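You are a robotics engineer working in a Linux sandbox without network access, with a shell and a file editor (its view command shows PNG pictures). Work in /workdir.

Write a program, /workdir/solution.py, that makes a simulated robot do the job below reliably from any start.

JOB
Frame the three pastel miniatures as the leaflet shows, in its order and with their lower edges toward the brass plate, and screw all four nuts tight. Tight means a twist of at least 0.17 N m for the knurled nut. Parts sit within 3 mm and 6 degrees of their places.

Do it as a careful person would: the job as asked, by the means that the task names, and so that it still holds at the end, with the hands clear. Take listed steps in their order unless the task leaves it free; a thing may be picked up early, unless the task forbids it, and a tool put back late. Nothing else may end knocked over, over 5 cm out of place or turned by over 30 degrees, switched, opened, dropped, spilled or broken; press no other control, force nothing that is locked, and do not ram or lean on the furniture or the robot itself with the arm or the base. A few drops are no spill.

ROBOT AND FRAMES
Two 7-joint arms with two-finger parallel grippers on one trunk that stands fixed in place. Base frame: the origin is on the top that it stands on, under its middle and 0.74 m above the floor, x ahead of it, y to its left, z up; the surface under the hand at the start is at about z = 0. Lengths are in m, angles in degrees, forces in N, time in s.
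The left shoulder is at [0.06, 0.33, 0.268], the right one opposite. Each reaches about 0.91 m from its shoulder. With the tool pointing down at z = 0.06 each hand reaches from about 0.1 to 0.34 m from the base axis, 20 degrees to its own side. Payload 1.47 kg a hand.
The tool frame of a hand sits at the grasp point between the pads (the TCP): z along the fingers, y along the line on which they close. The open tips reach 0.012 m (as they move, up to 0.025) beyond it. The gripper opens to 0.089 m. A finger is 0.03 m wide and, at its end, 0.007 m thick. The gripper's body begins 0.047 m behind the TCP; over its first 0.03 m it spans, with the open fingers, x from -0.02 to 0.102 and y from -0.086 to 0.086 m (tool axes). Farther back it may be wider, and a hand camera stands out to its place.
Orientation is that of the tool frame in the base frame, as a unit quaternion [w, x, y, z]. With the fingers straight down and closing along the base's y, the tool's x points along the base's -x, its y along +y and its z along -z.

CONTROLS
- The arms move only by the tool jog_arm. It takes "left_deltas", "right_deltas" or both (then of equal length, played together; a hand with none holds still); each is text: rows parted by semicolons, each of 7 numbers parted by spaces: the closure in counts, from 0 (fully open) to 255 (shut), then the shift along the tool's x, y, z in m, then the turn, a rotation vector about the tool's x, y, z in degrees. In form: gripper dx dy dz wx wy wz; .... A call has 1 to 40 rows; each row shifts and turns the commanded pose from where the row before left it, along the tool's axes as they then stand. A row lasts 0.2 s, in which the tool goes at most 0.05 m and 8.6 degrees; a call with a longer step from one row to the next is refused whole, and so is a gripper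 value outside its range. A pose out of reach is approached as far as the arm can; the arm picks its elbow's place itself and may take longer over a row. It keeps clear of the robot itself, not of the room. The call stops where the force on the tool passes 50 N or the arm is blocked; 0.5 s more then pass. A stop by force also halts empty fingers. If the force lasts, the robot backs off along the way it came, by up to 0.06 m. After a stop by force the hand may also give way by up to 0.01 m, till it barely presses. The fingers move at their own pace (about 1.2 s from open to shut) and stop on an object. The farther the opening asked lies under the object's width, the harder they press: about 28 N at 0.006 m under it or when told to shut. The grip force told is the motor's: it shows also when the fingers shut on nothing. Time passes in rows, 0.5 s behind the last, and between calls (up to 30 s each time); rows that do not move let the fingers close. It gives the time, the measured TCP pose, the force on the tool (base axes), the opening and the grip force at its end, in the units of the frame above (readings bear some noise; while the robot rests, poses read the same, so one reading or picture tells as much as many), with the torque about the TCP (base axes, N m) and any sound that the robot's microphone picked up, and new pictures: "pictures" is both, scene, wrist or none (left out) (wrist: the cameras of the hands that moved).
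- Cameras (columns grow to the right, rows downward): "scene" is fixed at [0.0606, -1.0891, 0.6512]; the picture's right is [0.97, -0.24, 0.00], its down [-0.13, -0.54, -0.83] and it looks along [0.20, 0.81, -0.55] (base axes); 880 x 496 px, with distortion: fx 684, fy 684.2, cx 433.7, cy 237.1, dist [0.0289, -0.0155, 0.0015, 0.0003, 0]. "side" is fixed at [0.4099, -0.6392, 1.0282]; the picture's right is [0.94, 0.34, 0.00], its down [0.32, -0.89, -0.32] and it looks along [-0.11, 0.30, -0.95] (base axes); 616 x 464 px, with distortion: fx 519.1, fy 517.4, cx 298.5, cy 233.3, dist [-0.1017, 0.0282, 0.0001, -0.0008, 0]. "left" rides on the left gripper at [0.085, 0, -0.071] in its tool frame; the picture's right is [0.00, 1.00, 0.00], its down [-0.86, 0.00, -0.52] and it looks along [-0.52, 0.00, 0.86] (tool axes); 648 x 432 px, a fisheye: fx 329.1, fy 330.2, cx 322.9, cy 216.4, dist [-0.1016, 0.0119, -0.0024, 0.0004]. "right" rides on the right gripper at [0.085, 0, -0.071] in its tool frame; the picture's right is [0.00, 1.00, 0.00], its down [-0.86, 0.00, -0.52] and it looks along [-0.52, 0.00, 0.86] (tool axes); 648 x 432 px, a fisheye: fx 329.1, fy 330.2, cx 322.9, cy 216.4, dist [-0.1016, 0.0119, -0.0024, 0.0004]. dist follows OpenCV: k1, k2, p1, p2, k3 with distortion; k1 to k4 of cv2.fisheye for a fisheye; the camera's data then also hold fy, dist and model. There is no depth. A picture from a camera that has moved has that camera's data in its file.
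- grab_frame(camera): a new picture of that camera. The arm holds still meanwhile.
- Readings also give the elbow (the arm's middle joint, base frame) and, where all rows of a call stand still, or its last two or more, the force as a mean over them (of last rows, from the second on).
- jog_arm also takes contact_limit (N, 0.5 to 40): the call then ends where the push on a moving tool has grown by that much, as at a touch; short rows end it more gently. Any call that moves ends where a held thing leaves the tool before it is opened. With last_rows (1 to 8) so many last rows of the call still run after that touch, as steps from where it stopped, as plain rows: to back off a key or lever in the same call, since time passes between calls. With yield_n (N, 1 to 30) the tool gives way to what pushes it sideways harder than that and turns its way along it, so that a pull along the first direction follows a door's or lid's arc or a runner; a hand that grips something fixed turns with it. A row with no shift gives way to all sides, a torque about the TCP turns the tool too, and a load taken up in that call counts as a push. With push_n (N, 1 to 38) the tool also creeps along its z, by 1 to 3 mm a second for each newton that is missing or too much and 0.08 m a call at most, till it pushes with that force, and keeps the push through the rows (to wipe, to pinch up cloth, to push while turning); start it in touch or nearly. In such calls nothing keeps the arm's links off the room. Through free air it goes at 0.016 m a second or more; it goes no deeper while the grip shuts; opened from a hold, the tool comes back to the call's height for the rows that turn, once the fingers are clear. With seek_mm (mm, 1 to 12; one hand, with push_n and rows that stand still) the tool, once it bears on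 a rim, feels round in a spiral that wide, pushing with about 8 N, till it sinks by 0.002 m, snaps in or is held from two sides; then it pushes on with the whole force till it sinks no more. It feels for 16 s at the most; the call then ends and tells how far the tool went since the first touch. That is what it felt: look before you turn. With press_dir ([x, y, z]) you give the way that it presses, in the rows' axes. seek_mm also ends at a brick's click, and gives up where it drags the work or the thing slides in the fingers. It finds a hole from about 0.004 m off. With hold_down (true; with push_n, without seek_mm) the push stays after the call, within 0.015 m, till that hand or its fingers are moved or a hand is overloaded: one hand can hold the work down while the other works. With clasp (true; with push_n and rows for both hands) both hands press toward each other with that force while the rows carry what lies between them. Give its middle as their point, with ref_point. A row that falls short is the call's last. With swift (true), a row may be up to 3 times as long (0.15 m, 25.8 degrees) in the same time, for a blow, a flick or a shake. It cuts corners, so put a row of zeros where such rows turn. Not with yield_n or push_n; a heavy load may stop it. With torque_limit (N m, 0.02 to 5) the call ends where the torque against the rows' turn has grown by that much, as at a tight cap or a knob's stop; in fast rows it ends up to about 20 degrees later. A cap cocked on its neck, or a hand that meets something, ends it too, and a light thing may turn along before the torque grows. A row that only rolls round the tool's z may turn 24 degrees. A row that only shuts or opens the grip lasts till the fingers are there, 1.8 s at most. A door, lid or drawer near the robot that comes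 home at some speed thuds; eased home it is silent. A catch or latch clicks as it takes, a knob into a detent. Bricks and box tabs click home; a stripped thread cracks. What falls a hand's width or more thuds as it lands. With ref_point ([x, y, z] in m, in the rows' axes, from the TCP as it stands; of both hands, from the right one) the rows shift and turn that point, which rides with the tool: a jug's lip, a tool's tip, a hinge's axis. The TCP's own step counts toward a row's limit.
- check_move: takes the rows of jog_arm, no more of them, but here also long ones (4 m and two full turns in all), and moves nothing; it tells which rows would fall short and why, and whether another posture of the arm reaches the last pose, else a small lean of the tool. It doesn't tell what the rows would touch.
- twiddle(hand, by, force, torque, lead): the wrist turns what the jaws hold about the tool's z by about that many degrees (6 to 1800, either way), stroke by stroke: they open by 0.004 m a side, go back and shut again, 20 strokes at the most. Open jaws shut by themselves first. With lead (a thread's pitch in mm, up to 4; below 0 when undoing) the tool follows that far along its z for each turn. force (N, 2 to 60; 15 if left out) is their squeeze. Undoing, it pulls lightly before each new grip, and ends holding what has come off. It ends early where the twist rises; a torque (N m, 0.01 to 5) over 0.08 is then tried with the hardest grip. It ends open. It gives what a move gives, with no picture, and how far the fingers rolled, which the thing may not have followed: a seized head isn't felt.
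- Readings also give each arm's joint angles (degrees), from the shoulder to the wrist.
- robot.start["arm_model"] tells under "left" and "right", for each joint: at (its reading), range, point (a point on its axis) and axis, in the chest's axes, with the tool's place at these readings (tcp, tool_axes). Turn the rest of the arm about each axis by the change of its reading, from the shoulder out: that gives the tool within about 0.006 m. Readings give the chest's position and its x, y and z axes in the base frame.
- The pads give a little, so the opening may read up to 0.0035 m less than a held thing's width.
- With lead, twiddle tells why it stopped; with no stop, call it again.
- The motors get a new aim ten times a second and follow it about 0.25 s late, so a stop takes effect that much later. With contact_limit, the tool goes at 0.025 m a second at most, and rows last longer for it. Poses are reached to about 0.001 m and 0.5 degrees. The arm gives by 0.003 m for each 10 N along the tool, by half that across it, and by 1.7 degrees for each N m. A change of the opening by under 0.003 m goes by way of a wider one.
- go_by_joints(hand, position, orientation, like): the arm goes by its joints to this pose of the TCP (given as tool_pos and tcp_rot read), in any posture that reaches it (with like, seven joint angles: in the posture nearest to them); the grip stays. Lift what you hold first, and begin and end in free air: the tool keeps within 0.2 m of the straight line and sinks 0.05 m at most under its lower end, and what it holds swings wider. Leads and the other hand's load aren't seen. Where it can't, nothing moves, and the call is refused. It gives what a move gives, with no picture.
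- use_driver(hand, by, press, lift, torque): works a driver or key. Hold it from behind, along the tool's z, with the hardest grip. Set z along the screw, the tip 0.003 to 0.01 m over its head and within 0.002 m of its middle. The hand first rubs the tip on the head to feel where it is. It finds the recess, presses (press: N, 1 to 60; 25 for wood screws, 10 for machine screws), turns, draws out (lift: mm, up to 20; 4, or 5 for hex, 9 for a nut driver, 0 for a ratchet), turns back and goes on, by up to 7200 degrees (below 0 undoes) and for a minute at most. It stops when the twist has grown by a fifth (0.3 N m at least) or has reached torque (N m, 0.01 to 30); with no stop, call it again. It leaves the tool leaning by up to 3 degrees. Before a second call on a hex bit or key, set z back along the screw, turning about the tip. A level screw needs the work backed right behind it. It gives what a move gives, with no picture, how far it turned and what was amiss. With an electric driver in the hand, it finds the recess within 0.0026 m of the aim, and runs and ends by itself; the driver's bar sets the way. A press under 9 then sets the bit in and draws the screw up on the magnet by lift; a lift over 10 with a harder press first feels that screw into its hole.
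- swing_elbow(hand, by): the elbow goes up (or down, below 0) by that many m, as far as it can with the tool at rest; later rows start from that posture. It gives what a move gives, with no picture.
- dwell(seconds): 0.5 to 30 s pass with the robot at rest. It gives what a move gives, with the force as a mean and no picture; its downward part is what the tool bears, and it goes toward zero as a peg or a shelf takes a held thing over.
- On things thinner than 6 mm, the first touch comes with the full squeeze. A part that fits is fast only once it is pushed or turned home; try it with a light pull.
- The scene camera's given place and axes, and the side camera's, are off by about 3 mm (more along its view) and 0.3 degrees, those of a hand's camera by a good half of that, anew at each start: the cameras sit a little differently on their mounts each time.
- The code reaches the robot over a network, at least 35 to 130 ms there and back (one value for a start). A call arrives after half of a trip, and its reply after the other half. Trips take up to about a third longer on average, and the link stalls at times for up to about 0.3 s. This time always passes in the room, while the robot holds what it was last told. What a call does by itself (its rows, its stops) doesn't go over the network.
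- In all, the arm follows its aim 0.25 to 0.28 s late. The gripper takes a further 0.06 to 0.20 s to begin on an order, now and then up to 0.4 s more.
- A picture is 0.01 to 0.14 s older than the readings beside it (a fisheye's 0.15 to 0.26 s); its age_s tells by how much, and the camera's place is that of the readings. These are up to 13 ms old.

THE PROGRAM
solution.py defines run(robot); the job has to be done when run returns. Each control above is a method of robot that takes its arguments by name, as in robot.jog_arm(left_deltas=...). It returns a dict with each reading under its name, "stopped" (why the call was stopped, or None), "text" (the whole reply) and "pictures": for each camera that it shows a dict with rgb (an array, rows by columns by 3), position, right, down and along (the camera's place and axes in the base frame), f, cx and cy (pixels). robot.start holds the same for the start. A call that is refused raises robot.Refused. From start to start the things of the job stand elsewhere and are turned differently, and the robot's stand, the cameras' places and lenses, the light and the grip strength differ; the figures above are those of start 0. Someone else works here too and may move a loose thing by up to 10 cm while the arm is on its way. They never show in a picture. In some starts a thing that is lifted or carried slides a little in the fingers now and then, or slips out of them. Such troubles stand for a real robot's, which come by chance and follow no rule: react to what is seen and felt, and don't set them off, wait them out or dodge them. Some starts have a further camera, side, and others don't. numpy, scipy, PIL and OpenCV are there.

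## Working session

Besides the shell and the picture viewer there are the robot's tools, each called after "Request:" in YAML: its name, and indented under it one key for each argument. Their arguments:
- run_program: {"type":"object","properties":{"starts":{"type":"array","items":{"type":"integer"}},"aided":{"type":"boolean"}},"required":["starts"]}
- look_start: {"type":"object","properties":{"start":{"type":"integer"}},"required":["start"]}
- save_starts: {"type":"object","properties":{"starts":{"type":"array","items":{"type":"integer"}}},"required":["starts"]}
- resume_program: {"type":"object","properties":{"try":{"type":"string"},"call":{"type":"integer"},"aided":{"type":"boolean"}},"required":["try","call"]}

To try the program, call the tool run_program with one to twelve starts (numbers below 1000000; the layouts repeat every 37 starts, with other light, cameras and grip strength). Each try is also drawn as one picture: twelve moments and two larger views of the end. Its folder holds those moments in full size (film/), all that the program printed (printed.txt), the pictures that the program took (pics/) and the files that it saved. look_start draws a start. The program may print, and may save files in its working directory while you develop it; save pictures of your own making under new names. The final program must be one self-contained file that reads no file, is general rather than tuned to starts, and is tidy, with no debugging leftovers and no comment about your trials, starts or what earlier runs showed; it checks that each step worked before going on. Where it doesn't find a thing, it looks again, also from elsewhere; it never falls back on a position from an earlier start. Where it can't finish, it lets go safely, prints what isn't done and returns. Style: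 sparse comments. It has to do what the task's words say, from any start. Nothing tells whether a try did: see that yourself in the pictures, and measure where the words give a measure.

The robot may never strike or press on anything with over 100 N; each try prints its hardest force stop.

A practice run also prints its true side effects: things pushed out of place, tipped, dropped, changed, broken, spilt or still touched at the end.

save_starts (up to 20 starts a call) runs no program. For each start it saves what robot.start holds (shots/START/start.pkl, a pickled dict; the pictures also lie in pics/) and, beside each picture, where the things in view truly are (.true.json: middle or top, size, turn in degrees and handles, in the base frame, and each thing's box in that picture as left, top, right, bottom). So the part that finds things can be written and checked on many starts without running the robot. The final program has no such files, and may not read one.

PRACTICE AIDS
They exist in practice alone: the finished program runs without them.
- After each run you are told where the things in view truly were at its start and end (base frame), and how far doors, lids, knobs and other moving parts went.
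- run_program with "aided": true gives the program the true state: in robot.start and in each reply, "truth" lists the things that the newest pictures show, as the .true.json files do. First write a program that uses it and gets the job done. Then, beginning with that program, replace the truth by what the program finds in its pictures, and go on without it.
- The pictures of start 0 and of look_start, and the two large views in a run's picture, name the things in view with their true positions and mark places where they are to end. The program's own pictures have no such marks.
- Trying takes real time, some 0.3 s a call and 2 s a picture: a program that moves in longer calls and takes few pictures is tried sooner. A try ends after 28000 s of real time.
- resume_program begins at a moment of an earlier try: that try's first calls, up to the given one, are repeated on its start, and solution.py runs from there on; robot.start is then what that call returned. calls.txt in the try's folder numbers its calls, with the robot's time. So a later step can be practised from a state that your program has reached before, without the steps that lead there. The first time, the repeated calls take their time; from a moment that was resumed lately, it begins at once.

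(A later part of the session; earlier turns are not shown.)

```bash
cd /workdir && cat dev/p7_bench.py dev/p7_scout.py
```

```text
# ---------------------------------------------------------------- the bench: what is where

class Part:
    def __init__(self, kind, name, T=None, support=1.0):
        self.kind, self.name, self.T, self.support = kind, name, T, support
        self.seat, self.face, self.tight = None, None, False

    @property
    def middle(self):
        return middle_of(self.kind, self.T)

    @property
    def squared(self):
        """Its pose once the pads have closed on it: a bar rolls until its sides are upright."""
        roll = np.degrees(np.arctan2(self.T[2, 0], self.T[2, 2])) if self.name == "bar" else 0
        return self.T @ turned_about([0, 0, -SIZE[self.kind][2] / 2], Y, roll)

    def is_near(self, other, distance):
        return other.T is not None and np.linalg.norm((other.middle - self.middle)[:2]) < distance

    def lies_on(self, other):
        return (self.name != other.name and self.middle[2] > other.middle[2] + 0.003
                and room_to_boxes(self.balls(), [other.box()]) < 0.003)

    def balls(self):
        return placed(self.T, part_balls(self.kind))

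    def box(self, margin=0.0):
        return box(self.T, np.add(SIZE[self.kind], [2 * margin, 2 * margin, 0]))


class Bench:
    GAZE = unit([-0.26, 0, 0.966])

    def __init__(self, robot):
        self.robot = robot
        readings = dict(robot.start)
        self.left, self.right = self.hands = [Hand(robot, side, readings) for side in ("left", "right")]
        self.frame = self.board = self.leaflet = self.grey = None
        self.pane = Part("pane", "pane")
        self.parts, self.failed, self.visits, self.kept_free = [self.pane], [], [], MAST

    @property
    def main(self):
        return self.by_reach(self.frame[:3, 3])[0]

    @property
    def stand(self):
        """Where the pane lies while it is on its rests."""
        return self.board @ pose([*PANE_STAND, REST_TOP + SIZE["pane"][2]], rot(Z, -90))

    def seated(self):
        return [p for p in self.parts if p.seat is not None]

    def other(self, hand):
        return self.right if hand is self.left else self.left

    def fixtures(self):
        """The table and, once the board is known, what stands round it: rests, leaflet, wall, peg rail, shelf."""
        boxes = [block(np.eye(4), [-2, -2, -1], [2, 2, 0])]
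        if self.board is not None:
            B, (x, y) = self.board, PANE_STAND
            boxes += [block(B, [*BOARD_MIDDLE - BOARD_HALF, -0.1], [*BOARD_MIDDLE + BOARD_HALF, BOARD_TOP]),
                      *(box(B @ pose([x, y + side, REST_TOP]), (0.07, 0.01, 0.03)) for side in (-0.072, 0.072)),
                      self.leaflet_box(),
                      block(B, [-2, 0.32, 0], [2, 1, 2]), block(B, [-0.53, 0.23, 0.38], [0.13, 1, 0.52]),
                      block(B, [-2, 0.07, 0.7], [2, 1, 2])]
        return boxes

    def leaflet_box(self):
        if self.leaflet is None:
            return block(self.board @ pose([0, 0.105, 0.006], LEAFLET_SLOPE), [-0.285, -0.007, -0.3], [0.285, 0.31, 0])
        return block(self.leaflet @ pose(R=LEAFLET_SLOPE), [-0.213, -0.007, -0.3], [0.213, 0.3, 0.003])

    def frame_boxes(self):
        if self.frame is None:
            return []
        return [box(self.frame, SIZE["frame"])] + [
            box(self.frame @ pose([*stud, STUD_TOP - MAT_TOP]), (0.006, 0.006, STUD_TOP - MAT_TOP)) for stud in STUDS]

    def part_boxes(self, *but):
        return [p.box(0 if p.seat is not None else 0.002) for p in self.parts if p.T is not None and p not in but]

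    def off_board(self, points):
        """How far each point lies outside the board's two pairs of edges."""
        return np.abs(apply(inv(self.board), points)[..., :2] - BOARD_MIDDLE) - BOARD_HALF

    def resting(self, kind, middle, yaw, on_side=False):
        """The poses a part can lie in with its middle over this point: flat, propped up, or on top of things."""
        (w, l, t), R = SIZE[kind], rot(Z, yaw)
        span = (t, 0.004 if kind == "nut" else l) if on_side else (w, l)
        foot = sheet(pose(R=R), *np.array(span) / 2, min(span) / 12).reshape(-1, 3)
        foot = foot[np.linalg.norm(foot, axis=1) < (0.0115 if kind == "nut" else l)]
        others = [p.box() for p in self.parts if p.T is not None and (p.kind != "pane" or middle[2] > 0.024)
                  and (not kind.endswith(kind_of(p.name)) or np.linalg.norm((p.middle - middle)[:2]) > 0.015)]
        bare, poses = self.fixtures()[:2], []
        near = [b for b in self.fixtures()[2:4] + self.frame_boxes() + others
                if room_to_boxes(np.array([[*middle, l / 2 + w / 4]]), [b]) < 0.02]
        for boxes in [bare, bare + near][:1 + bool(near)]:
            for aside in 0.004 * np.vstack([0 * Z, self.board[:3, :2].T, -self.board[:3, :2].T]):
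                T = shifted(settled(foot, middle + aside, (w if on_side else t) / 2, boxes), -aside)
                T = T @ pose(R=R @ rot(Y, 90 * on_side)) @ pose([0, 0, t / 2])
                if all(distance > 0.003 or angle > 0.3 / l for distance, angle in (gap(T, P) for P in poses)):
                    poses.append(T)
        return poses

    def space(self, hand, *but, alone=False):
        """What the hand must avoid; alone supposes the other arm has been parked."""
        other = self.other(hand)
        balls = other.balls()
        if alone and not other.parked:
            T, q = self.parking(other)[0]
            balls = np.vstack([other.chain.balls(q)[1], placed(T, other.shape())])
        return Space(hand, balls, self.fixtures() + self.frame_boxes() + self.part_boxes(*but))

    def go(self, hand, *poses):
        """Takes the empty hand to the first pose, in a posture that also serves the others; tells if it got there."""
        space, shape = self.space(hand), hand.shape()
        for q in itertools.islice(space.postures(poses, shape), 4):
            route = space.route(hand.joints, q, shape)
            try:
                if route is not None:
                    for stop in route[:-1]:
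                        hand.swing(stop, hand.chain.forward(stop)[0])
                    hand.swing(q, poses[0])
                    return True
            except Trouble:
                continue
        return False

    def carry(self, hand, *poses):
        found = self.space(hand).carry(hand.joints, hand.aim, poses, hand.shape())
        if found is None:
            raise Trouble(f"there is no way to carry the {hand.load.name}")
        hand.move(*found[0], step=0.025)

    def parking(self, hand):
        """Tool poses and joint angles at which the hand can wait, those most out of the other arm's way first."""
        if hand.waits is None:
            space, shape = Space(hand, MAST, self.fixtures()), hand_balls(OPEN)
            busy = np.linspace(self.other(hand).chain.shoulder, apply(self.board, [0.05, -0.1, 0]), 6)
            spots = [pose(hand.chain.shoulder * [1, 1, 0] + rot(Z, a) @ [span, 0, 0.26], downward(a + turn))
                     for a in range(-120, 121, 10) for span, turn in ((0.42, 0), (0.3, 0), (0.3, 90), (0.3, -90))]
            spots = [T for T in spots
                     if abs(apply(inv(self.board), T[:3, 3])[0]) < 0.85 and space.tool_room(T, shape) > 0.06]
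            spots.sort(key=lambda T: -room_to_balls(placed(T, shape), np.c_[busy, np.zeros(6)]))
            found = ((T, q) for T in spots for q in itertools.islice(space.postures([T], shape, 0.06), 1))
            hand.waits = list(itertools.islice(found, 8))
        return hand.waits

    def park(self, hand):
        if not hand.parked:
            if not any(self.go(hand, T) for T, _ in self.parking(hand)):
                raise Trouble(f"the {hand.side} hand has no place to wait")
            hand.parked = True

    def try_park(self, hand):
        with contextlib.suppress(Trouble):
            self.park(hand)

    def look(self, hand):
        view = hand.look()
        view.blank(np.vstack([MAST, self.other(hand).balls(opaque=True), hand.balls()[:26]]))
        return view

    def gazes(self, hand, target, distance, yaws, leans=(0, 12, -12, 25, -25)):
        """Tool poses from which the camera has the target in the free half of its picture."""
        outward = (target - hand.chain.shoulder) * [1, 1, 0]
        for lean, yaw in itertools.product(leans, yaws):
            R = rot(np.cross(outward, Z), lean) @ downward(yaw)
            yield pose(target - R @ (hand.mount[:3, 3] + distance * self.GAZE), R)

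    def look_at(self, hand, target, distance, yaws=None):
        if yaws is None:
            now, outward = heading(hand.aim[:3, 0]), heading(target - hand.chain.shoulder)
            yaws = sorted(outward + np.arange(-135, 136, 45), key=lambda yaw: abs(wrapped(yaw - now)))
        for T in self.gazes(hand, target, distance, yaws):
            if self.space(hand).tool_room(T, hand.shape()) > 0.025 and self.go(hand, T):
                return self.look(hand)
        return None

    def look_from(self, hand, eye, points):
        """A picture from this very place, with the points clear of the fingers."""
        across, now = np.cross(eye - hand.chain.shoulder, Z), heading(hand.aim[:3, 0])
        for lean, turn in itertools.product((0, 15, -15, 30), sorted(range(-180, 180, 30), key=abs)):
            R = rot(across, lean) @ downward(now + turn)
            T = pose(eye - R @ hand.mount[:3, 3], R)
            x, y, z = apply(inv(T @ hand.mount), points).T
            if ((np.abs(x) < z) & (y > -0.62 * z) & (y < 0.16 * z)).all():
                if self.space(hand).tool_room(T, hand.shape()) > 0.02 and self.go(hand, T):
                    return self.look(hand)
        return None

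    def by_reach(self, point):
        return sorted(self.hands, key=lambda hand: abs(np.linalg.norm((point - hand.chain.shoulder)[:2]) - 0.42))

    def glances(self):
        """The pictures of the start, then new ones from higher up and turned aside."""
        start = self.robot.start["pictures"]
        for name in sorted(start, key=lambda name: name not in ("left", "right")):
            view = View(start[name])
            view.blank(np.vstack([hand.balls() for hand in self.hands]))
            yield view
        for hand in self.hands:
            place, yaw = hand.aim[:3, 3] + 0.07 * Z, heading(hand.aim[:3, 0])
            for turn in (0, 60, 120, -60, -120):
                if self.go(hand, pose(place, downward(yaw + turn))):
                    yield self.look(hand)

    def find_frame(self):
        for view in self.glances():
            likeness, T = spot_frame(view)
            if likeness > 0.6:
                T, support = fit_frame([view], T, radii=(6, 3))
                if support > 0.8:
                    self.frame, self.board = T, level(T, 0)
                    return
        raise Trouble("the frame is not in sight")

    def check_frame(self, views):
        hiders = [p.box(0.001) for p in self.parts if p.T is not None and p.kind != "pane"] + self.frame_boxes()[1:]
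        hiders += [box(raised(h.pose @ h.hold, 0.001), np.add(SIZE[h.load.kind], 0.002)) for h in self.hands
                   if h.load and h.load.kind != "pane"]
        T, support = fit_frame(views, self.frame, hiders, (6, 3, 3))
        if support < 0.6:
            T, support = fit_frame(views, T, hiders, (20, 12, 6, 3))
        if support < 0.6:
            likeness, T = spot_frame(views[0])
            T, support = fit_frame(views, T, hiders) if likeness > 0.4 else (T, 0)
            if support < 0.6 or gap(T, self.frame)[1] > 90:
                raise Trouble("the frame cannot be made out")
        distance, angle = gap(T, self.frame)
        self.frame = T
        for part in self.seated():
            part.T = T @ part.seat
        if distance > 0.012 or angle > 6:
            raise Trouble("the frame has moved")

    def calibrate(self, hand):
        """Measures the frame from all round it, and with it the place of this hand's camera."""
        self.park(self.other(hand))
        outward, views = heading(self.frame[:3, 3] - hand.chain.shoulder), []
        for farther in (0, 0.05):
            for turn, x, distance in ((-140, 0.05, 0.19), (-70, -0.05, 0.24), (0, 0, 0.17), (70, 0.05, 0.24),
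                                      (140, -0.05, 0.19)):
                yaws = outward + turn * np.array([1, 0.8, 0.6])
                views += filter(None, [self.look_at(hand, apply(self.frame, [x, 0, 0]), distance + farther, yaws)])
            frame, mount, support = fit_mount(views, self.frame, hand.mount)
            if len(views) >= 3 and support > 0.75:
                self.frame, hand.mount = frame, mount
                return views
            with contextlib.suppress(Trouble):
                self.check_frame(views[-1:])
            views = []
        raise Trouble("the frame could not be measured")

    def measure_fixtures(self, views):
        board, support = fit(views, level(self.frame, 0), board_outline, other_colour, [0.01, 0.01, 0, 0, 0, 3])
        if support > 0.55:
            self.board = board
        tries = [fit(views, self.board @ pose([x, 0.12, 0.006]), leaflet_outline, whiter_inside,
                     [0.01, 0.01, 0, 0, 0, 2], (16, 8, 4), faint=0.06) for x in np.linspace(-0.06, 0.06, 7)]
        leaflet, support = max(tries, key=lambda found: found[1])
        if support > 0.75:
            self.leaflet = leaflet


class Scout(Bench):
    """Keeps the list of loose parts in step with the pictures."""
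    SEARCHED = (-0.54, -0.44), (0.54, 0.15)
    OVERVIEW = (-0.33, -0.04), (-0.25, -0.26), (0, -0.2), (0.28, -0.26), (0.3, -0.01)

    def loose(self, name=None):
        return [p for p in self.parts if p.seat is None and p.T is not None and p.kind != "pane"
                and name in (None, p.name)]

    def ground(self, point, radius):
        """A grid at the height of the parts' tops: round a point, or over the whole bench."""
        low, high = np.array(self.SEARCHED)
        if point is not None:
            middle = apply(inv(self.board), point)[:2]
            low, high = middle - radius, np.minimum([1, high[1]], middle + radius)
        points = sheet(self.board @ pose([*(low + high) / 2, 0.012]), *np.maximum(high - low, 0.1) / 2, CELL)
        points[..., 2] += np.interp(self.off_board(points).max(-1), [-0.02, 0.03], [BOARD_TOP, 0])
        return points

    @staticmethod
    def covers(kind, T, points, margin):
        local = apply(inv(level(T, 0)), points - (middle_of(kind, T) - T[:3, 3]))
        if kind == "nut":
            return np.hypot(local[..., 0], local[..., 1]) < SIZE[kind][0] / 2 + margin
        return (np.abs(local[..., :2]) < np.array(SIZE[kind][:2]) / 2 + margin).all(-1)

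    def fit_part(self, kind, guesses, views, radii=(6, 3, 3)):
        """The best fit from these guesses, the likeliest also tried a little aside; a flat part stays flat."""
        def tried(T, radii=radii):
            doubt = [0.004, 0.004, 0, 0, 0, 4]
            if tilt_of(T) > 1 or T[2, 3] > BOARD_TOP + SIZE[kind][2] + 0.002:
                doubt = [0.002, 0.002, 0.002, 5, 5, 0] if kind == "nut" else [0.004, 0.004, 0.0015, 3, 4, 4]
            hiders = [p.box(-0.001) for p in self.seated() if p.kind == "miniature"] if kind != "miniature" else ()
            return *fit(views, T, OUTLINES[kind], other_colour, doubt, radii, hiders), T

        if len(guesses) > 3:
            guesses = sorted(guesses, key=lambda T: -tried(T, radii[:1])[1])[:3]
        fits = sorted(map(tried, guesses), key=lambda found: -found[1])[:2]
        asides = {"miniature": [0.004 * X, 0.004 * Y], "nut": []}.get(kind, [0.006 * Y, 0.003 * X])
        for aside, sign, (_, support, T) in itertools.product(asides, (1, -1), list(fits)):
            if support > 0.3 and max(found[1] for found in fits) <= 0.85:
                fits.append(tried(T @ pose(sign * aside)))
        return max(fits, key=lambda found: found[1])[:2]

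    def recognise(self, kind, T, views):
        """The name of the part whose outline lies at T, and T with that part's sides the right way round."""
        if kind == "miniature":
            return name_picture(views, T, self.grey, self.pane.box())
        if kind == "edgewise bar":
            return ("bar", T) if is_brown(views, T, self.grey) else None
        if kind == "bar":
            holes = [hollowness(views, T @ pose([0, y, 0])) for y in STUDS[:2, 1]]
            holes = [abs(hole) for hole in holes if hole is not None] or [0]
            brown = is_brown(views, T, self.grey)
            drilled = min(holes) > (0.12 if brown or len(holes) > 1 else 0.3) or (brown and max(holes) > 0.3)
            return (kind, T) if drilled else None
        top, bottom = (hollowness(views, end) for end in (T, flipped(kind, T)))
        if (top or 0) > max(0.27, bottom or 0) or (top is None and bottom is not None and bottom < 0.12):
            T = flipped(kind, T)
        return (kind, T) if is_golden(views, T, self.grey) else None

    def examine(self, kind, point, yaw, views, last=(), propped=False):
        """The part of this kind that lies at the point, if any: as things rest there, as last seen, or propped up."""
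        def measured(kind, guesses):
            T, support = self.fit_part(kind, self.resting(kind, point, yaw) + list(guesses), views)
            if propped and 0.15 < support < 0.85:
                slopes = {"miniature": (14, 16), "nut": (30, 30)}.get(kind, (10, 28))
                loose = self.fit_part(kind, [flat @ pose(R=rot(X, a * slopes[0]) @ rot(Y, b * slopes[1]))
                                             for a in (0, 1, -1) for b in (0, 1, -1)], views, (10, 6, 3, 3))
                return loose if loose[1] > support + 0.05 else (T, support)
            return T, support

        flat = pose(point, rot(Z, yaw))
        if propped and not {"bar": is_brown, "nut": is_golden}.get(kind, lambda *_: True)(views, flat, self.grey):
            return None
        T, support = measured(kind, last)
        if kind == "nut" and 0.3 < support < 0.75:
            lying = [T for turn in range(0, 180, 15) for T in self.resting(kind, point, turn, on_side=True)
                     if abs(tilt_of(T) - 90) < 1]
            other = self.fit_part(kind, lying or [T], views)
            if other[1] > support + 0.08:
                T, support = other
        if kind == "bar" and 0.2 < support < 0.8:
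            other = measured("edgewise bar", ())
            if other[1] > max(support + 0.05, 0.65) and tilt_of(other[0]) < 30:
                kind, (T, support) = "edgewise bar", other
        named = support > 0.55 and self.recognise(kind, T, views)
        return Part(kind, *named, support) if named else None

    def sightings(self, views, ground, kinds, shown, propped=False):
        image, clear = chart(views, ground)
        shown = shown & (clear > 1)
        if self.grey is None:
            self.grey = np.median(image[shown & (self.off_board(ground).max(-1) < 0)], 0)
        image -= self.grey
        edges = edges_by_heading(image, shown)
        for kind in kinds:
            spots = spot_nuts(edges, image, shown) if kind == "nut" else spot_boxes(kind, edges, image)
            for cell, yaw in spots + (spot_boxes("edgewise bar", edges, image) if propped and kind == "bar" else []):
                part = shown[cell] and self.examine(kind, ground[cell], yaw + heading(self.board[:3, 0]),
                                                    best_views(views, ground[cell]), propped=propped)
                if part and not any(p.name == part.name and part.is_near(p, 0.004) for p in self.seated()):
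                    shown &= ~self.covers(part.kind, part.T, ground, 0.007)
                    yield part

    def revisit(self, part, views):
        """The part as the views show it in its known place, in a list that is empty if they don't."""
        seen = self.examine(part.kind, part.middle, heading(part.T[:3, 0]), best_views(views, part.middle), [part.T])
        return [seen] if seen and seen.name == part.name else []

    def is_gone(self, part, views, others):
        """Whether the part's place is in plain view, with nothing lying on it, and empty."""
        corners = apply(part.T, rectangle(0, 0, *np.array(SIZE[part.kind][:2]) / 2 + 0.004)[:, 0])
        return (max(clarity(view, corners).min() for view in views) > 4 and not any(p.lies_on(part) for p in others)
                and not (part.kind == "nut" and is_golden(best_views(views, part.middle, 1), part.T, self.grey))
                and not self.revisit(part, views))

    def notice(self, views, point=None, radius=0.15, but=None):
        """Brings the list up to date from new pictures: everywhere, or round a point."""
        if not views:
            return
        ground = self.ground(point, radius)
        seen = list(self.sightings(views, ground, ("miniature", "nut", "bar"),
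                                   ~self.covers("frame", self.frame, ground, 0.003)))
        for part in self.loose():
            same = [p for p in seen if p.name == part.name and (part.is_near(p, 0.015) or part.kind == "miniature")]
            seen = [p for p in seen if p not in same]
            if part is but:
                continue
            if same:
                best = max(same + self.revisit(part, views), key=lambda p: p.support)
                part.kind, part.T = best.kind, best.T
            elif self.is_gone(part, views, self.loose() + seen):
                self.parts.remove(part)
        known = self.fixtures()[2:4] + self.part_boxes()
        self.parts += [p for p in seen if p.kind != "nut" or room_to_boxes(p.balls(), known) > -0.005]

    def visits_to(self, part):
        """How often a hand has already come for a loose part in this very place."""
        return sum(part in self.loose() and np.linalg.norm(part.middle - place) < 0.008 for place in self.visits)

    def missing(self):
        trusted = collections.Counter(p.name for p in self.parts if p.support > 0.8 or self.visits_to(p) < 3)
        return [name for name, count in NEEDED.items() if trusted[name] < count]

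    def notice_perched(self, views, point=None):
        """Looks for the missing parts on top of the frame, the pane and the other parts, or propped against them."""
        ground, boxes = self.ground(point, 0.15), self.fixtures() + self.frame_boxes()[:1] + self.part_boxes()
        for name in self.missing() if views else ():
            known, best = [p for p in self.parts if p.name == name], None
            free = np.all([np.linalg.norm((ground - p.middle)[..., :2], axis=-1) > 0.006
                           for p in self.parts if p.T is not None and kind_of(p.name) in (kind_of(name), "pane")], 0)
            for z in (0.028, 0.036, 0.044, 0.02, 0.052, 0.06):
                for part in self.sightings(views, ground * [1, 1, 0] + z * Z, [kind_of(name)], free, propped=True):
                    if (part.name == name and part.support > (best.support if best else 0.65)
                            and not any(part.is_near(p, 0.012) for p in known)
                            and room_to_boxes(part.balls(), boxes) > -0.0045):
                        best = part
                if best and best.support > 0.82:
                    break
            self.parts += [best] if best else []

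    def locate(self, part, fresh, earlier=()):
        """Measures a part anew; the fresh pictures must show it by themselves, in case it has just been moved."""
        kind, before = part.kind, part.T
        T, support = self.fit_part(kind, [before], fresh, (10, 5, 3))
        first = Part(kind, part.name, T)
        for views in (fresh + list(earlier), fresh) if support > 0.55 else ():
            seen = self.examine(kind, first.middle, heading(T[:3, 0]), best_views(views, first.middle, 6), [T])
            if seen and (seen.kind, seen.name) == (kind, part.name) and seen.is_near(first, 0.003):
                part.T = seen.T @ pose(R=rot(Z, heading(seen.T[:3, :3].T @ before[:3, 0]) * (kind == "nut")))
                return
        raise Trouble(f"the {part.name} is not where it was seen")

    def look_round(self, point):
        """Pictures of a place from three sides."""
        point, views = np.r_[point[:2], 0.02], []
        for hand in self.by_reach(point):
            self.park(self.other(hand))
            outward = heading(point - hand.chain.shoulder)
            for side in (60, 180, -60):
                eyes = (point + rot(Z, outward + side + turn) @ [out, 0, up]
                        for out, up in ((0.085, 0.19), (0.06, 0.26)) for turn in (0, 30, -30))
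                views += itertools.islice(filter(None, (self.look_from(hand, eye, point[None]) for eye in eyes)), 1)
            if len(views) > 1:
                break
        self.notice(views, point, 0.2)
        self.notice_perched(views, point)
        return views

    def tour(self, hand, places, distance):
        places = [p for p in apply(self.board, [[x, y, 0] for x, y in places]) if self.by_reach(p)[0] is hand]
        if places:
            self.park(self.other(hand))
        return list(filter(None, (self.look_at(hand, place, distance) for place in places)))

    def search(self, closely):
        places = itertools.product((-0.36, -0.18, 0, 0.18, 0.36), (-0.32, -0.16, 0.02)) if closely else self.OVERVIEW
        places, distance = list(places), 0.2 if closely else 0.3
        views = [view for hand in self.hands for view in self.tour(hand, places, distance)]
        self.notice(views)
        if closely:
            self.notice_perched(views)

    def find(self, name):
        """The loose part of this name that lies nearest the frame; one that has gone missing is searched for first."""
        searches = [(self.look_round, apply(self.frame, x * X)) for x in (0.07, -0.07)]
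        searches += [(self.search, False), (self.search, True), (self.look_round, self.stand[:3, 3])]
        searches += [(self.look_round, apply(self.board, [x, y, 0])) for x in (0.62, -0.62) for y in (-0.28, 0.02)]
        for search, how in searches:
            if name in self.missing():
                search(how)
        if not self.loose(name):
            raise Trouble(f"no loose {name} is to be seen")
        return min(self.loose(name),
                   key=lambda part: (self.visits_to(part) // 3, room_to_boxes(part.balls(), self.frame_boxes())))

    def find_pane(self, views):
        """Measures the pane where it was last known; failing that, wherever its faint outline shows."""
        def measured(T):
            doubt = [0.01, 0.01, 0, 0, 0, 4]
            return fit(best_views(views, T[:3, 3], 4), T, pane_outline, other_colour, doubt, faint=0.04)

        T, support = measured(self.pane.T)
        if support < 0.45:
            ground = sheet(level(self.pane.T, self.stand[2, 3]), 0.28, 0.28, CELL)
            image, clear = chart(views, ground)
            spots = spot_boxes("pane", edges_by_heading(image * np.float32([4, 2, 2]), clear > 1), image)
            T, support = max((measured(pose(ground[cell], rot(Z, yaw + heading(self.pane.T[:3, 0]))))
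                              for cell, yaw in spots), key=lambda found: found[1], default=(T, 0))
        if support >= 0.45:
            self.pane.T = T
        return support >= 0.45

    def survey(self):
        self.find_frame()
        self.pane.T, views = self.stand, []
        for hand in self.other(self.main), self.main:
            views += self.calibrate(hand)
            self.measure_fixtures(views)
            self.pane.T = self.stand
            views += self.tour(hand, self.OVERVIEW, 0.28)
        self.notice(views)
        self.find_pane(views)
        if self.missing():
            self.search(closely=True)
```

```bash
cd /workdir && cat dev/p8_handle.py
```

```text
# ---------------------------------------------------------------- picking up and putting down

class Grip:
    """A way to hold a part: the tool's pose in the part's frame and the width between the pads.

    A part that lies the wrong way up is let go with a lean, from which it settles by itself."""

    def __init__(self, kind, yaw, pitch, slide, height, corner, endwise=False):
        w, l, t = SIZE[kind]
        lengthwise = kind == "miniature" and yaw % 180 == 0
        self.width, self.pitch = l if lengthwise else w, pitch
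        R = downward(yaw) @ rot(Y, pitch)
        tips = rot(Z, yaw) @ X * slide * (w if lengthwise else l) + (height - t) * Z
        tips += corner * np.sign(R[2, 0]) * R[:, 0] + (0.005 if 60 < abs(pitch) <= 90 else 0) * R[:, 2]
        self.width = t if endwise else self.width
        self.T = pose(tips - reach(self.width) * R[:, 2], R @ rot(Z, 90 * endwise))
        self.cost = abs(pitch) / 15 + 6 * abs(slide) + 120 * height + 20 * corner + 0.8 * lengthwise + 5 * endwise
        if kind == "edgewise bar":
            self.lean = turned_about([w / 2, 0, -t], Y, 48)
        elif abs(pitch) > 90 or endwise:
            self.lean = raised(turned_about(-t / 2 * Z, R[:, 1], -np.sign(pitch) * 90), (w - t) / 2)
        else:
            self.lean = turned_about(-t / 2 * Z, R[:, 1], -np.sign(pitch) * np.clip(abs(pitch) - 45, 0, 35))


class RoughGrip:
    """Takes a nut from above at a given heading, however it lies, only to get it out of a corner."""

    def __init__(self, T, yaw, pitch, aside):
        R, half = downward(yaw) @ rot(Y, pitch), SIZE["nut"][2] / 2 * Z
        rims = apply(T, np.vstack(NUT_RIMS)[:, 0])
        self.width = np.ptp(rims @ R[:, 1])
        tips = middle_of("nut", T) + aside * R[:, 0] + 0.004 * R[:, 2]
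        self.T = inv(T) @ pose(tips - reach(self.width) * R[:, 2], R)
        self.lean = raised(pose(-half, T[:3, :3]) @ pose(half), np.ptp(rims[:, 2]) / 2 - half[2])


def all_grips(kind):
    yaws = {"miniature": (90, 270, 0, 180), "nut": range(0, 360, 15)}.get(kind, (90, 270))
    slides = (0,) if kind == "nut" else (0, 0.15, -0.15, 0.3, -0.3)
    ways = [way for way in itertools.product(yaws, range(-45, 46, 15), slides, (0.004, 0.0065), (0, 0.01))
            if way[1] or not way[4]]
    if kind != "nut":
        ways += itertools.product(yaws, (0,), (0.43, -0.43, 0.52, -0.52), (0.004,), (0,))
    else:
        ways += itertools.product(yaws, (60, -60, 75, -75, 90, -90), slides, (0.007, 0.011), (0,))
        ways += itertools.product(yaws, (135, -135), slides, (0.0105, 0.0085), (-0.01,))
        ways += itertools.product(yaws, (90, -90), slides, (0.008,), (0,), (True,))
    if kind == "edgewise bar":
        ways = itertools.product(yaws, (0, 15, -15), slides, (0.0115,), (0,))
    return sorted((Grip(kind, *way) for way in ways), key=lambda grip: grip.cost)


GRIPS = {kind: all_grips(kind) for kind in OUTLINES}


def backed(T, distance):
    return T @ pose([0, 0, -distance])


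def loaded_shape(kind, width, hold):
    return np.vstack([hand_balls(width), placed(hold, part_balls(kind))])


class Pick:
    """A hand's way in to a grasp and out again, with its joint angles at the end."""

    def __init__(self, hand, grip, opening, hover, grasp, exits, last):
        self.hand, self.grip, self.opening, self.last = hand, grip, opening, last
        self.hover, self.grasp, self.exits = hover, grasp, exits


class Handler(Scout):
    CARRY, DROP, ROOMY, TIGHT, SHUT = 0.08, 0.011, 0.003, 0.0012, 0.002

    def way_out(self, part, grasp, width, space, margin):
        """Sideways shifts after which the gripped part can be lifted, the shortest first."""
        overhangs, shut = self.fixtures() + self.part_boxes(part), hand_balls(width)
        asides = [sign * far * self.board[:3, 0] for far in (0.012, 0.022, 0.035, 0.05, 0.07) for sign in (1, -1)]
        for aside in [0 * X, *asides, grasp[:3, 2] * [-0.07, -0.07, 0]]:
            steps = [(share, 0.005) for share in (0.35, 0.7) if np.linalg.norm(aside) > 0.03]
            steps += [(1, up) for up in (0.009, 0.017, 0.025, 0.035, 0.05)]
            if all(min(space.tool_room(move @ grasp, shut), room_to_boxes(placed(move, part.balls()), overhangs))
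                   > margin for move in (pose(share * aside + up * Z) for share, up in steps)):
                yield aside

    def approach(self, part, hand, grip, space, margin):
        """How the hand can come in for this grip and get the part out again, if there is room."""
        def room(opening):
            shape = hand_balls(opening)
            return min(self.ROOMY, *(space.tool_room(backed(grasp, back), shape) for back in (0, 0.012, 0.025, 0.05)))

        grasp = part.squared @ grip.T
        if space.tool_room(grasp, hand_balls(grip.width)) < margin:
            return None
        if any(distance < 0.006 and angle < 20 for distance, angle in (gap(grasp, T) for T in self.failed)):
            return None
        opening = max(np.minimum(grip.width + np.array([0.022, 0.013, 0.008]), OPEN), key=room)
        if room(opening) < margin:
            return None
        for aside in self.way_out(part, grasp, grip.width, space, min(margin, self.TIGHT)):
            out, hover = shifted(grasp, aside + 0.005 * Z), shifted(backed(grasp, 0.05), aside + 0.03 * Z)
            top = raised(out, self.CARRY + SIZE[part.kind][2] - part.T[2, 3])
            q = space.posture([hover, grasp, top], hand_balls(opening))
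            if q is not None and (margin < self.ROOMY or space.ease(q, [grasp, top]) > 0.008):
                exits = [raised(grasp, 0.005), out, top] if aside.any() else [top]
                return Pick(hand, grip, opening, hover, grasp, exits, space.follow(q, [grasp, top])[-1])
            if space.tool_room(hover, hand_balls(opening)) > 0.012:
                break
        return None

    def delivery(self, part, hold, width, goals, space, q, drop=0.0):
        """The first goal, raised by drop at most, at which a hand that holds the part so has room to let go."""
        laden = loaded_shape(part.kind, width, hold)
        shape = loaded_shape(part.kind, width + 0.005, hold) if drop else hand_balls(width + 0.005)
        for goal in goals:
            for height in np.arange(0, drop + 1e-4, 0.0015):
                T = raised(goal, height) @ inv(hold)
                if space.tool_room(T, shape) > 0.0005:
                    if space.carry(q, space.chain.forward(q)[0], [self.above(part, goal) @ inv(hold), T], laden):
                        return raised(goal, height)
                    break
        return None

    def above(self, part, goal):
        return raised(goal, self.CARRY + SIZE[part.kind][2] - goal[2, 3])

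    def free_spots(self, part, hand):
        """Flat, open places within easy reach of this hand and of the one that works at the frame."""
        w, l, t = SIZE[part.kind]
        radius = np.hypot(w, l) / 2
        boxes = self.fixtures()[2:] + self.frame_boxes() + self.part_boxes(part)
        points = sheet(self.board @ pose([0.1, -0.16, 0]), 0.42, 0.22, 0.02).reshape(-1, 3)
        off = self.off_board(points).max(1)
        points[:, 2] = np.where(off < 0, BOARD_TOP, 0) + t
        spans = [np.linalg.norm((points - h.chain.shoulder)[:, :2], axis=1) for h in (self.main, hand)]
        good = (np.abs(off) > radius + 0.006) & (spans[0] > 0.27) & (spans[0] < 0.66) & (spans[1] > 0.25)
        spots = []
        for point, span in zip(points[good], np.abs(np.array(spans) - 0.44).max(0)[good]):
            ball = np.array([[*point, radius]])
            room = min(room_to_boxes(ball, boxes), room_to_balls(ball, MAST) - 0.06,
                       room_to_balls(ball, self.kept_free) - 0.01)
            if room > 0.008:
                outward = abs(apply(inv(self.board), point)[1] - BOARD_MIDDLE[1])
                spots.append((span - 4 * min(room, 0.035) + 0.1 * outward, point))
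        return [pose(point, rot(Z, yaw)) for _, point in sorted(spots, key=lambda s: s[0])[:40:4]
                for yaw in range(0, 360, 45)]

    def picks(self, part):
        """Ways to pick the part up, with whether it can go straight to a seat or must be laid down first."""
        main, spaces = self.main, {hand: self.space(hand, part, alone=True) for hand in self.hands}
        if part.kind in ("miniature", "bar") or (part.kind == "nut" and tilt_of(part.T) < 5):
            seats = self.seats(part)
            for margin, grip in itertools.product((self.ROOMY, self.TIGHT), GRIPS[part.kind]):
                if grip.cost > 3 or (part.kind == "nut" and grip.pitch):
                    continue
                pick = self.approach(part, main, grip, spaces[main], margin)
                if pick and self.delivery(part, inv(grip.T), grip.width, seats, spaces[main], pick.last) is not None:
                    yield pick, True
        spots = {hand: self.free_spots(part, hand) for hand in self.hands}
        ways = itertools.product((0, 0.004, -0.004, 0.008, -0.008), (0, 20, -20, 35, -35), range(0, 360, 15))
        rough = [RoughGrip(part.T, heading(self.frame[:3, 0]) + yaw, pitch, aside)
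                 for aside, pitch, yaw in ways if part.kind == "nut"]
        for grips, margin in itertools.product((GRIPS[part.kind], rough), (self.ROOMY, self.TIGHT)):
            for grip, hand in itertools.product(grips, self.by_reach(part.middle)):
                pick = self.approach(part, hand, grip, spaces[hand], margin)
                if pick and self.delivery(part, inv(grip.T), grip.width, [T @ grip.lean for T in spots[hand]],
                                          spaces[hand], pick.last, self.DROP) is not None:
                    yield pick, False

    def shoves(self, part):
        """Hands, and the poses between which their shut fingers can push the part out of a corner."""
        def rooms(way):
            return [room_to_boxes(placed(pose(far * way), balls), walls) for far in (0.015, 0.035, 0.07, 0.11)]

        balls, shut = part.balls(), hand_balls(self.SHUT)
        floor = max(0, (balls[:, 2] - balls[:, 3]).min())
        walls = self.fixtures()[1 if floor < BOARD_TOP / 2 else 2:] + self.frame_boxes() + self.part_boxes(part)
        ways = [rot(Z, heading(part.T[:3, 1]) + turn) @ X for turn in range(0, 360, 15 if part.kind == "nut" else 90)]
        ways = [way for way in ways if min(rooms(way)[:2]) > -0.005]
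        for way, hand in itertools.product(sorted(ways, key=lambda way: -np.minimum(rooms(way), 0.03).sum()),
                                           self.by_reach(part.middle)):
            space, rear = self.space(hand, part, alone=True), ((balls[:, :3] - part.middle) @ way - balls[:, 3]).min()
            for aside, turn in itertools.product((0, 0.005, -0.005, 0.01, -0.01, 0.014, -0.014), (90, -90)):
                tips = part.middle + (rear - 0.015) * way + aside * np.cross(Z, way)
                start = pose([*tips[:2], floor + 0.005 + reach(self.SHUT)], downward(heading(way) + turn))
                end = shifted(start, 0.045 * way)
                stations = raised(start, 0.02), start, between(start, end, 0.5), end
                if all(space.tool_room(T, shut) > 0.001 for T in stations):
                    yield hand, start, end

    def push(self, hand, start, end):
        """Pushes with the shut fingers from start to end; tells whether the hand could get there."""
        self.park(self.other(hand))
        hand.open(self.SHUT)
        if not self.go(hand, raised(start, 0.04), start, end):
            return False
        if hand.feel(start, 4) > 0.002 or hand.feel(end, 6) > 0.002:
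            raise Trouble("the fingers met something that does not slide")
        hand.move(between(end, start, 0.3), raised(start, 0.05), step=0.01)
        return True

    def seats(self, part):
        """Where the part may go, as the frame now lies; turned copies where its symmetry allows."""
        t = SIZE[part.kind][2]
        if part.kind == "miniature":
            places = [pose([WINDOW_X[ORDER.index(part.name)], WINDOW_Y, t - WINDOW_DEPTH])]
        elif part.kind == "bar":
            places = [pose([x, 0, t], rot(Z, yaw)) for x in (STUDS[0, 0], STUDS[1, 0]) for yaw in (0, 180)]
        else:
            places = [pose([*stud, t + STUD_TOP - MAT_TOP], rot(Z, yaw)) for stud in STUDS for yaw in range(0, 360, 45)]
        taken = [p.seat[:2, 3] for p in self.seated() if p.kind == part.kind]
        return [self.frame @ T for T in places if all(np.linalg.norm(T[:2, 3] - at) > 0.02 for at in taken)]

    def reach_for(self, part):
        """Brings a hand over the part; tells how it will take it, and whether it can then go straight to a seat."""
        for _ in range(2):
            for pick, direct in itertools.islice(self.picks(part), 12):
                self.park(self.other(pick.hand))
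                pick.hand.open(pick.opening)
                if self.go(pick.hand, pick.hover, pick.grasp, pick.exits[-1]):
                    if pick.hand.reaches([pick.grasp, *pick.exits]):
                        return pick, direct
                    self.failed.append(pick.grasp)
            self.look_again(part)
        if any(self.push(*shove) for shove in self.shoves(part)):
            raise Trouble(f"the {part.name} had to be pushed into the open")
        raise Trouble(f"no hand could get at the {part.name}")

    def look_again(self, part):
        views = self.look_round(part.middle)
        if part not in self.parts:
            raise Trouble(f"the {part.name} is not where it was seen")
        return views

    def sidestep(self, hand):
        space, shape = self.space(hand), hand.shape()
        for side in (0.05, -0.05, 0.025, -0.025):
            T = raised(hand.aim @ pose([0, side, 0]), 0.01)
            q = hand.chain.solve(T, hand.joints)
            if q is not None and space.arm_room(q, shape, 0.012) > 0:
                return hand.move(T, step=0.04)

    def take(self, part):
        """Picks the part up; gives the hand, and whether it can go straight to a seat."""
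        earlier = self.look_again(part) if part.kind == "nut" and tilt_of(part.T) > 5 else []
        pick, direct = self.reach_for(part)
        hand, grip, planned = pick.hand, pick.grip, part.T
        views = [self.look(hand)]
        self.sidestep(hand)
        views.append(self.look(hand))
        self.locate(part, views, earlier)
        self.notice(views, part.middle, 0.13, but=part)
        pick, expected = self.approach(part, hand, grip, self.space(hand, part), 0.0), part.T
        if not pick or gap(planned, expected)[1] > 25:
            self.failed.append(part.squared @ grip.T)
            raise Trouble(f"the {part.name} needs another grip")
        hand.open(pick.opening)
        hand.move(pick.hover, backed(pick.grasp, 0.05), backed(pick.grasp, 0.028), step=0.03)
        views.append(self.look(hand))
        self.locate(part, views[-1:], views[:-1] + earlier)
        if np.linalg.norm(part.middle - middle_of(part.kind, expected)) > 0.003 or gap(expected, part.T)[1] > 10:
            raise Trouble(f"the {part.name} is not where it was seen")
        if part.kind == "miniature":
            part.face = max((grain(view, part.T) for view in views), key=lambda face: np.abs(face).sum())
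        grasp = part.squared @ grip.T
        self.failed.append(grasp)
        hand.move(backed(grasp, 0.026))
        if hand.feel(grasp, 4) > 0.002:
            raise Trouble(f"the fingers met something on their way to the {part.name}")
        hand.open(grip.width - 0.01, rows=3)
        as_planned = abs(hand.read("opening") - grip.width + 0.001) < 0.003
        rolled_over = part.name == "bar" and tilt_of(part.T) > 15 and 0.011 < hand.read("opening") < 0.021
        if not (hand.holds and (as_planned or rolled_over)):
            raise Trouble(f"the fingers did not close on the {part.name}")
        self.failed.pop()
        missed = apply(inv(grasp), hand.aim[:3, 3]) * [1, 0, 1]
        hand.load, hand.hold, hand.grip, part.T = part, shifted(inv(grip.T), -missed), grip, None
        hand.move(raised(hand.aim, 0.004), *pick.exits, step=0.012)
        return hand, direct and as_planned

    @staticmethod
    def gauge(hand, view):
        """Measures how the part lies between the pads, where it may have slid and turned."""
        part, hold = hand.load, hand.hold
        if part.kind == "miniature":
            motions = np.array([[0, 0, 0.004, 0, 0, 0], [0, 0, 0, *0.1 * hold[1, :3]]])
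            T, support = match_face(view, view.tool @ hold, part.face, motions)
        else:
            pivot = pose(middle_of(part.kind, hold))
            outline, start = outline_at(inv(pivot) @ hold, OUTLINES[part.kind]), view.tool @ pivot
            doubt = [0.004, 0.0005, 0.002, 0.5, 5, 0.5]
            T, support = fit([view], start, outline, other_colour, doubt, (4, 3))
            slides = itertools.product((0, 0.006, -0.006, 0.012, -0.012), (0, 0.005), (0, 0.2, -0.2))
            for x, z, pitch in sorted(slides, key=lambda slide: np.abs(slide) @ [1, 1, 0.03]):
                if support < 0.8:
                    slid = fit([view], start @ twist([x, 0, z, 0, pitch, 0]), outline, other_colour, doubt, (12, 6, 3))
                    T, support = slid if slid[1] > support + 0.04 else (T, support)
            T = T @ inv(pivot) @ hold
        if support < 0.6:
            raise Trouble(f"the {part.name} cannot be made out in the fingers")
        hand.hold = inv(view.tool) @ T

    @staticmethod
    def let_go(hand, by):
        hand.open(hand.read("opening") + by, rows=2)
        hand.move(backed(hand.aim, 0.02), raised(backed(hand.aim, 0.03), 0.055), step=0.02)

    def lay_down(self, hand):
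        part, grip = hand.load, hand.grip
        spots = [T @ grip.lean for T in self.free_spots(part, hand)]
        goal = self.delivery(part, hand.hold, grip.width, spots, self.space(hand), hand.joints, self.DROP)
        if goal is None:
            raise Trouble(f"there is no place to lay the {part.name} down")
        self.carry(hand, self.above(part, goal) @ inv(hand.hold), goal @ inv(hand.hold))
        view = self.look(hand)
        with contextlib.suppress(Trouble):
            self.gauge(hand, view)
        T = goal @ inv(hand.hold)
        hand.move(raised(T, 0.012), step=0.025)
        hand.feel(raised(T, -0.006 if isinstance(grip, RoughGrip) else -0.002), 3)
        self.let_go(hand, 0.006 if part.kind == "edgewise bar" else 0.012)

    def line_up(self, hand, entry):
        """Brings the held part to just above where it enters its seat; gives the seat in the frame's axes."""
        part = hand.load
        goal = self.delivery(part, hand.hold, hand.grip.width, self.seats(part), self.space(hand), hand.joints)
        if goal is None:
            raise Trouble(f"the {part.name} cannot reach its seat")
        seat = inv(self.frame) @ goal
        self.carry(hand, self.above(part, goal) @ inv(hand.hold), goal @ inv(hand.hold))
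        for height in (0.012, 0.004):
            view = self.look(hand)
            self.gauge(hand, view)
            self.check_frame([view])
            hand.move(raised(self.frame @ seat, entry + height) @ inv(hand.hold), step=0.015)
        return seat

    def insert(self, hand):
        part = hand.load
        entry = WINDOW_DEPTH if part.kind == "miniature" else STUD_TOP - MAT_TOP
        for _ in range(3):
            seat = self.line_up(hand, entry)
            goal = self.frame @ seat @ inv(hand.hold)
            hand.feel(raised(goal, -0.003), 6)
            hand.press(6, 18 if hand.pose[2, 3] - goal[2, 3] > 0.006 else 6)
            if hand.pose[2, 3] - goal[2, 3] < 0.0018:
                break
            hand.move(self.above(part, self.frame @ seat) @ inv(hand.hold), step=0.01)
        else:
            raise Trouble(f"the {part.name} does not go into its seat")
        hand.move(raised(hand.aim, 0.0005))
        self.let_go(hand, 0.007 if part.kind == "miniature" else 0.005)
        part.seat, part.T = seat, self.frame @ seat
        self.check_seats(hand)

    def sits(self, part, view):
        if part.kind == "miniature":
            T, support = match_face(view, part.T, part.face, np.array([[0, 0, 0, 0, 0, 0.05]]))
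        else:
            hiders = self.part_boxes(part) + self.frame_boxes()
            T, support = fit([view], part.T, OUTLINES["bar"], other_colour, [0.002, 0.002, 0, 0, 0, 2], (5, 3), hiders)
        rim = rectangle(0, 0, *np.array(SIZE[part.kind][:2]) / 2)[:, 0]
        return support > 0.6 and np.abs(apply(inv(part.T) @ T, rim) - rim).max() < 0.0025

    def check_seats(self, hand):
        """Looks the frame over; a part that shows in its seat in none of the pictures counts as loose again."""
        doubted = self.seated()
        for distance in (0.2, 0.17, 0.19, 0.15):
            target = np.mean([p.middle for p in doubted], 0) if distance == 0.2 else doubted[0].middle
            view = self.look_at(hand, target, distance)
            if view:
                self.check_frame([view])
                doubted = [part for part in doubted if not self.sits(part, view)]
                if not doubted:
                    return
        for part in doubted:
            part.seat = None
        raise Trouble(f"the {doubted[0].name} does not lie in its seat")

    def screw_on(self, hand):
        nut = hand.load
        for _ in range(3):
            seat = self.line_up(hand, 0)
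            goal, free = self.frame @ seat @ inv(hand.hold), hand.strain()
            hand.feel(raised(goal, -0.006), 5)
            hand.press(5, 6)
            if hand.pose[2, 3] < goal[2, 3] - 0.001:
                break
            # A nut that the thread has caught holds the hand back.
            hand.move(raised(hand.aim, 0.004))
            if hand.strain()[2] < free[2] - 0.9:
                hand.move(raised(hand.aim, -0.004))
                break
            hand.move(self.above(nut, self.frame @ seat) @ inv(hand.hold), step=0.01)
        else:
            raise Trouble("the nut does not go onto its stud")
        middle = middle_of("nut", hand.pose @ hand.hold)
        hand.open(SIZE["nut"][0] + 0.009, rows=3)
        hand.rest()
        self.start_nut(nut, seat)
        top = nut.T[2, 3] + THREAD_TURNS * THREAD_PITCH
        hand.move(self.over_nut(middle, top, heading(hand.aim[:3, 0])), step=0.003)
        self.tighten(hand, nut, THREAD_TURNS)

    def start_nut(self, nut, stud):
        nut.seat = pose([*stud[:2, 3], SIZE["bar"][2] + SIZE["pane"][2] + SIZE["nut"][2]])
        nut.T = self.frame @ nut.seat

    @staticmethod
    def over_nut(middle, top, yaw):
        return pose([*middle[:2], top - SIZE["nut"][2] + 0.004 + reach(SIZE["nut"][0])], downward(yaw))

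    def tighten(self, hand, nut, turns):
        """Turns the nut under the hand till the twist rises, then feels whether it is down on the pane."""
        rolled, stopped = 0, ""
        while not stopped and rolled < 360 * (turns + 2):
            reply = hand.call("twiddle", hand=hand.side, by=float(np.clip(360 * turns - rolled + 120, 240, 900)),
                              force=15, torque=TWIST, lead=1000 * THREAD_PITCH)
            rolled, stopped = rolled + max(reply["fingers rolled"], 30), reply["stopped"] or ""
            hand.aim, hand.asked = hand.pose, hand.read("opening")
        hand.move(raised(hand.aim, 0.04), step=0.015)
        height = self.touch(hand, nut.seat[:3, 3], 3)
        nut.tight = "rose to the torque" in stopped and abs(height) < 0.002
        if not nut.tight:
            raise Trouble(f"the nut is {1000 * height:.0f} mm high after {rolled / 360:.1f} turns ({stopped})")

    def retighten(self, nut):
        """Goes on with a nut that was started on its stud, if it is still there."""
        hand = self.main
        self.park(self.other(hand))
        self.check_frame(list(filter(None, [self.look_at(hand, self.frame[:3, 3], 0.2)])))
        height = self.touch(hand, nut.seat[:3, 3], 3)
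        if height < -0.003:
            self.parts.remove(nut)
            raise Trouble("the nut is not on its stud")
        hand.open(SIZE["nut"][0] + 0.012)
        for turn in (0, 90, -90, 180):
            T = self.over_nut(nut.middle, nut.T[2, 3] + height, heading(hand.aim[:3, 0]) + turn)
            if self.go(hand, raised(T, 0.04), T):
                hand.move(raised(T, 0.018))
                if not hand.feel(T, 4):
                    return self.tighten(hand, nut, height / THREAD_PITCH)
                break
        raise Trouble("the fingers do not get round the nut")

    def touch(self, hand, point, force):
        """How far above this point on the frame the shut fingers first meet something."""
        point = apply(self.frame, point)
        hand.open(self.SHUT)
        for turn in (0, 90, -90, 180):
            T = pose(point + reach(self.SHUT) * Z, downward(heading(hand.aim[:3, 0]) + turn))
            if self.go(hand, raised(T, 0.04), T):
                hand.move(raised(T, 0.018))
                hand.feel(raised(T, -0.004), force)
                height = hand.pose[2, 3] - T[2, 3]
                hand.move(raised(T, 0.05), step=0.015)
                return height
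        raise Trouble("the hand cannot get over the frame")
```

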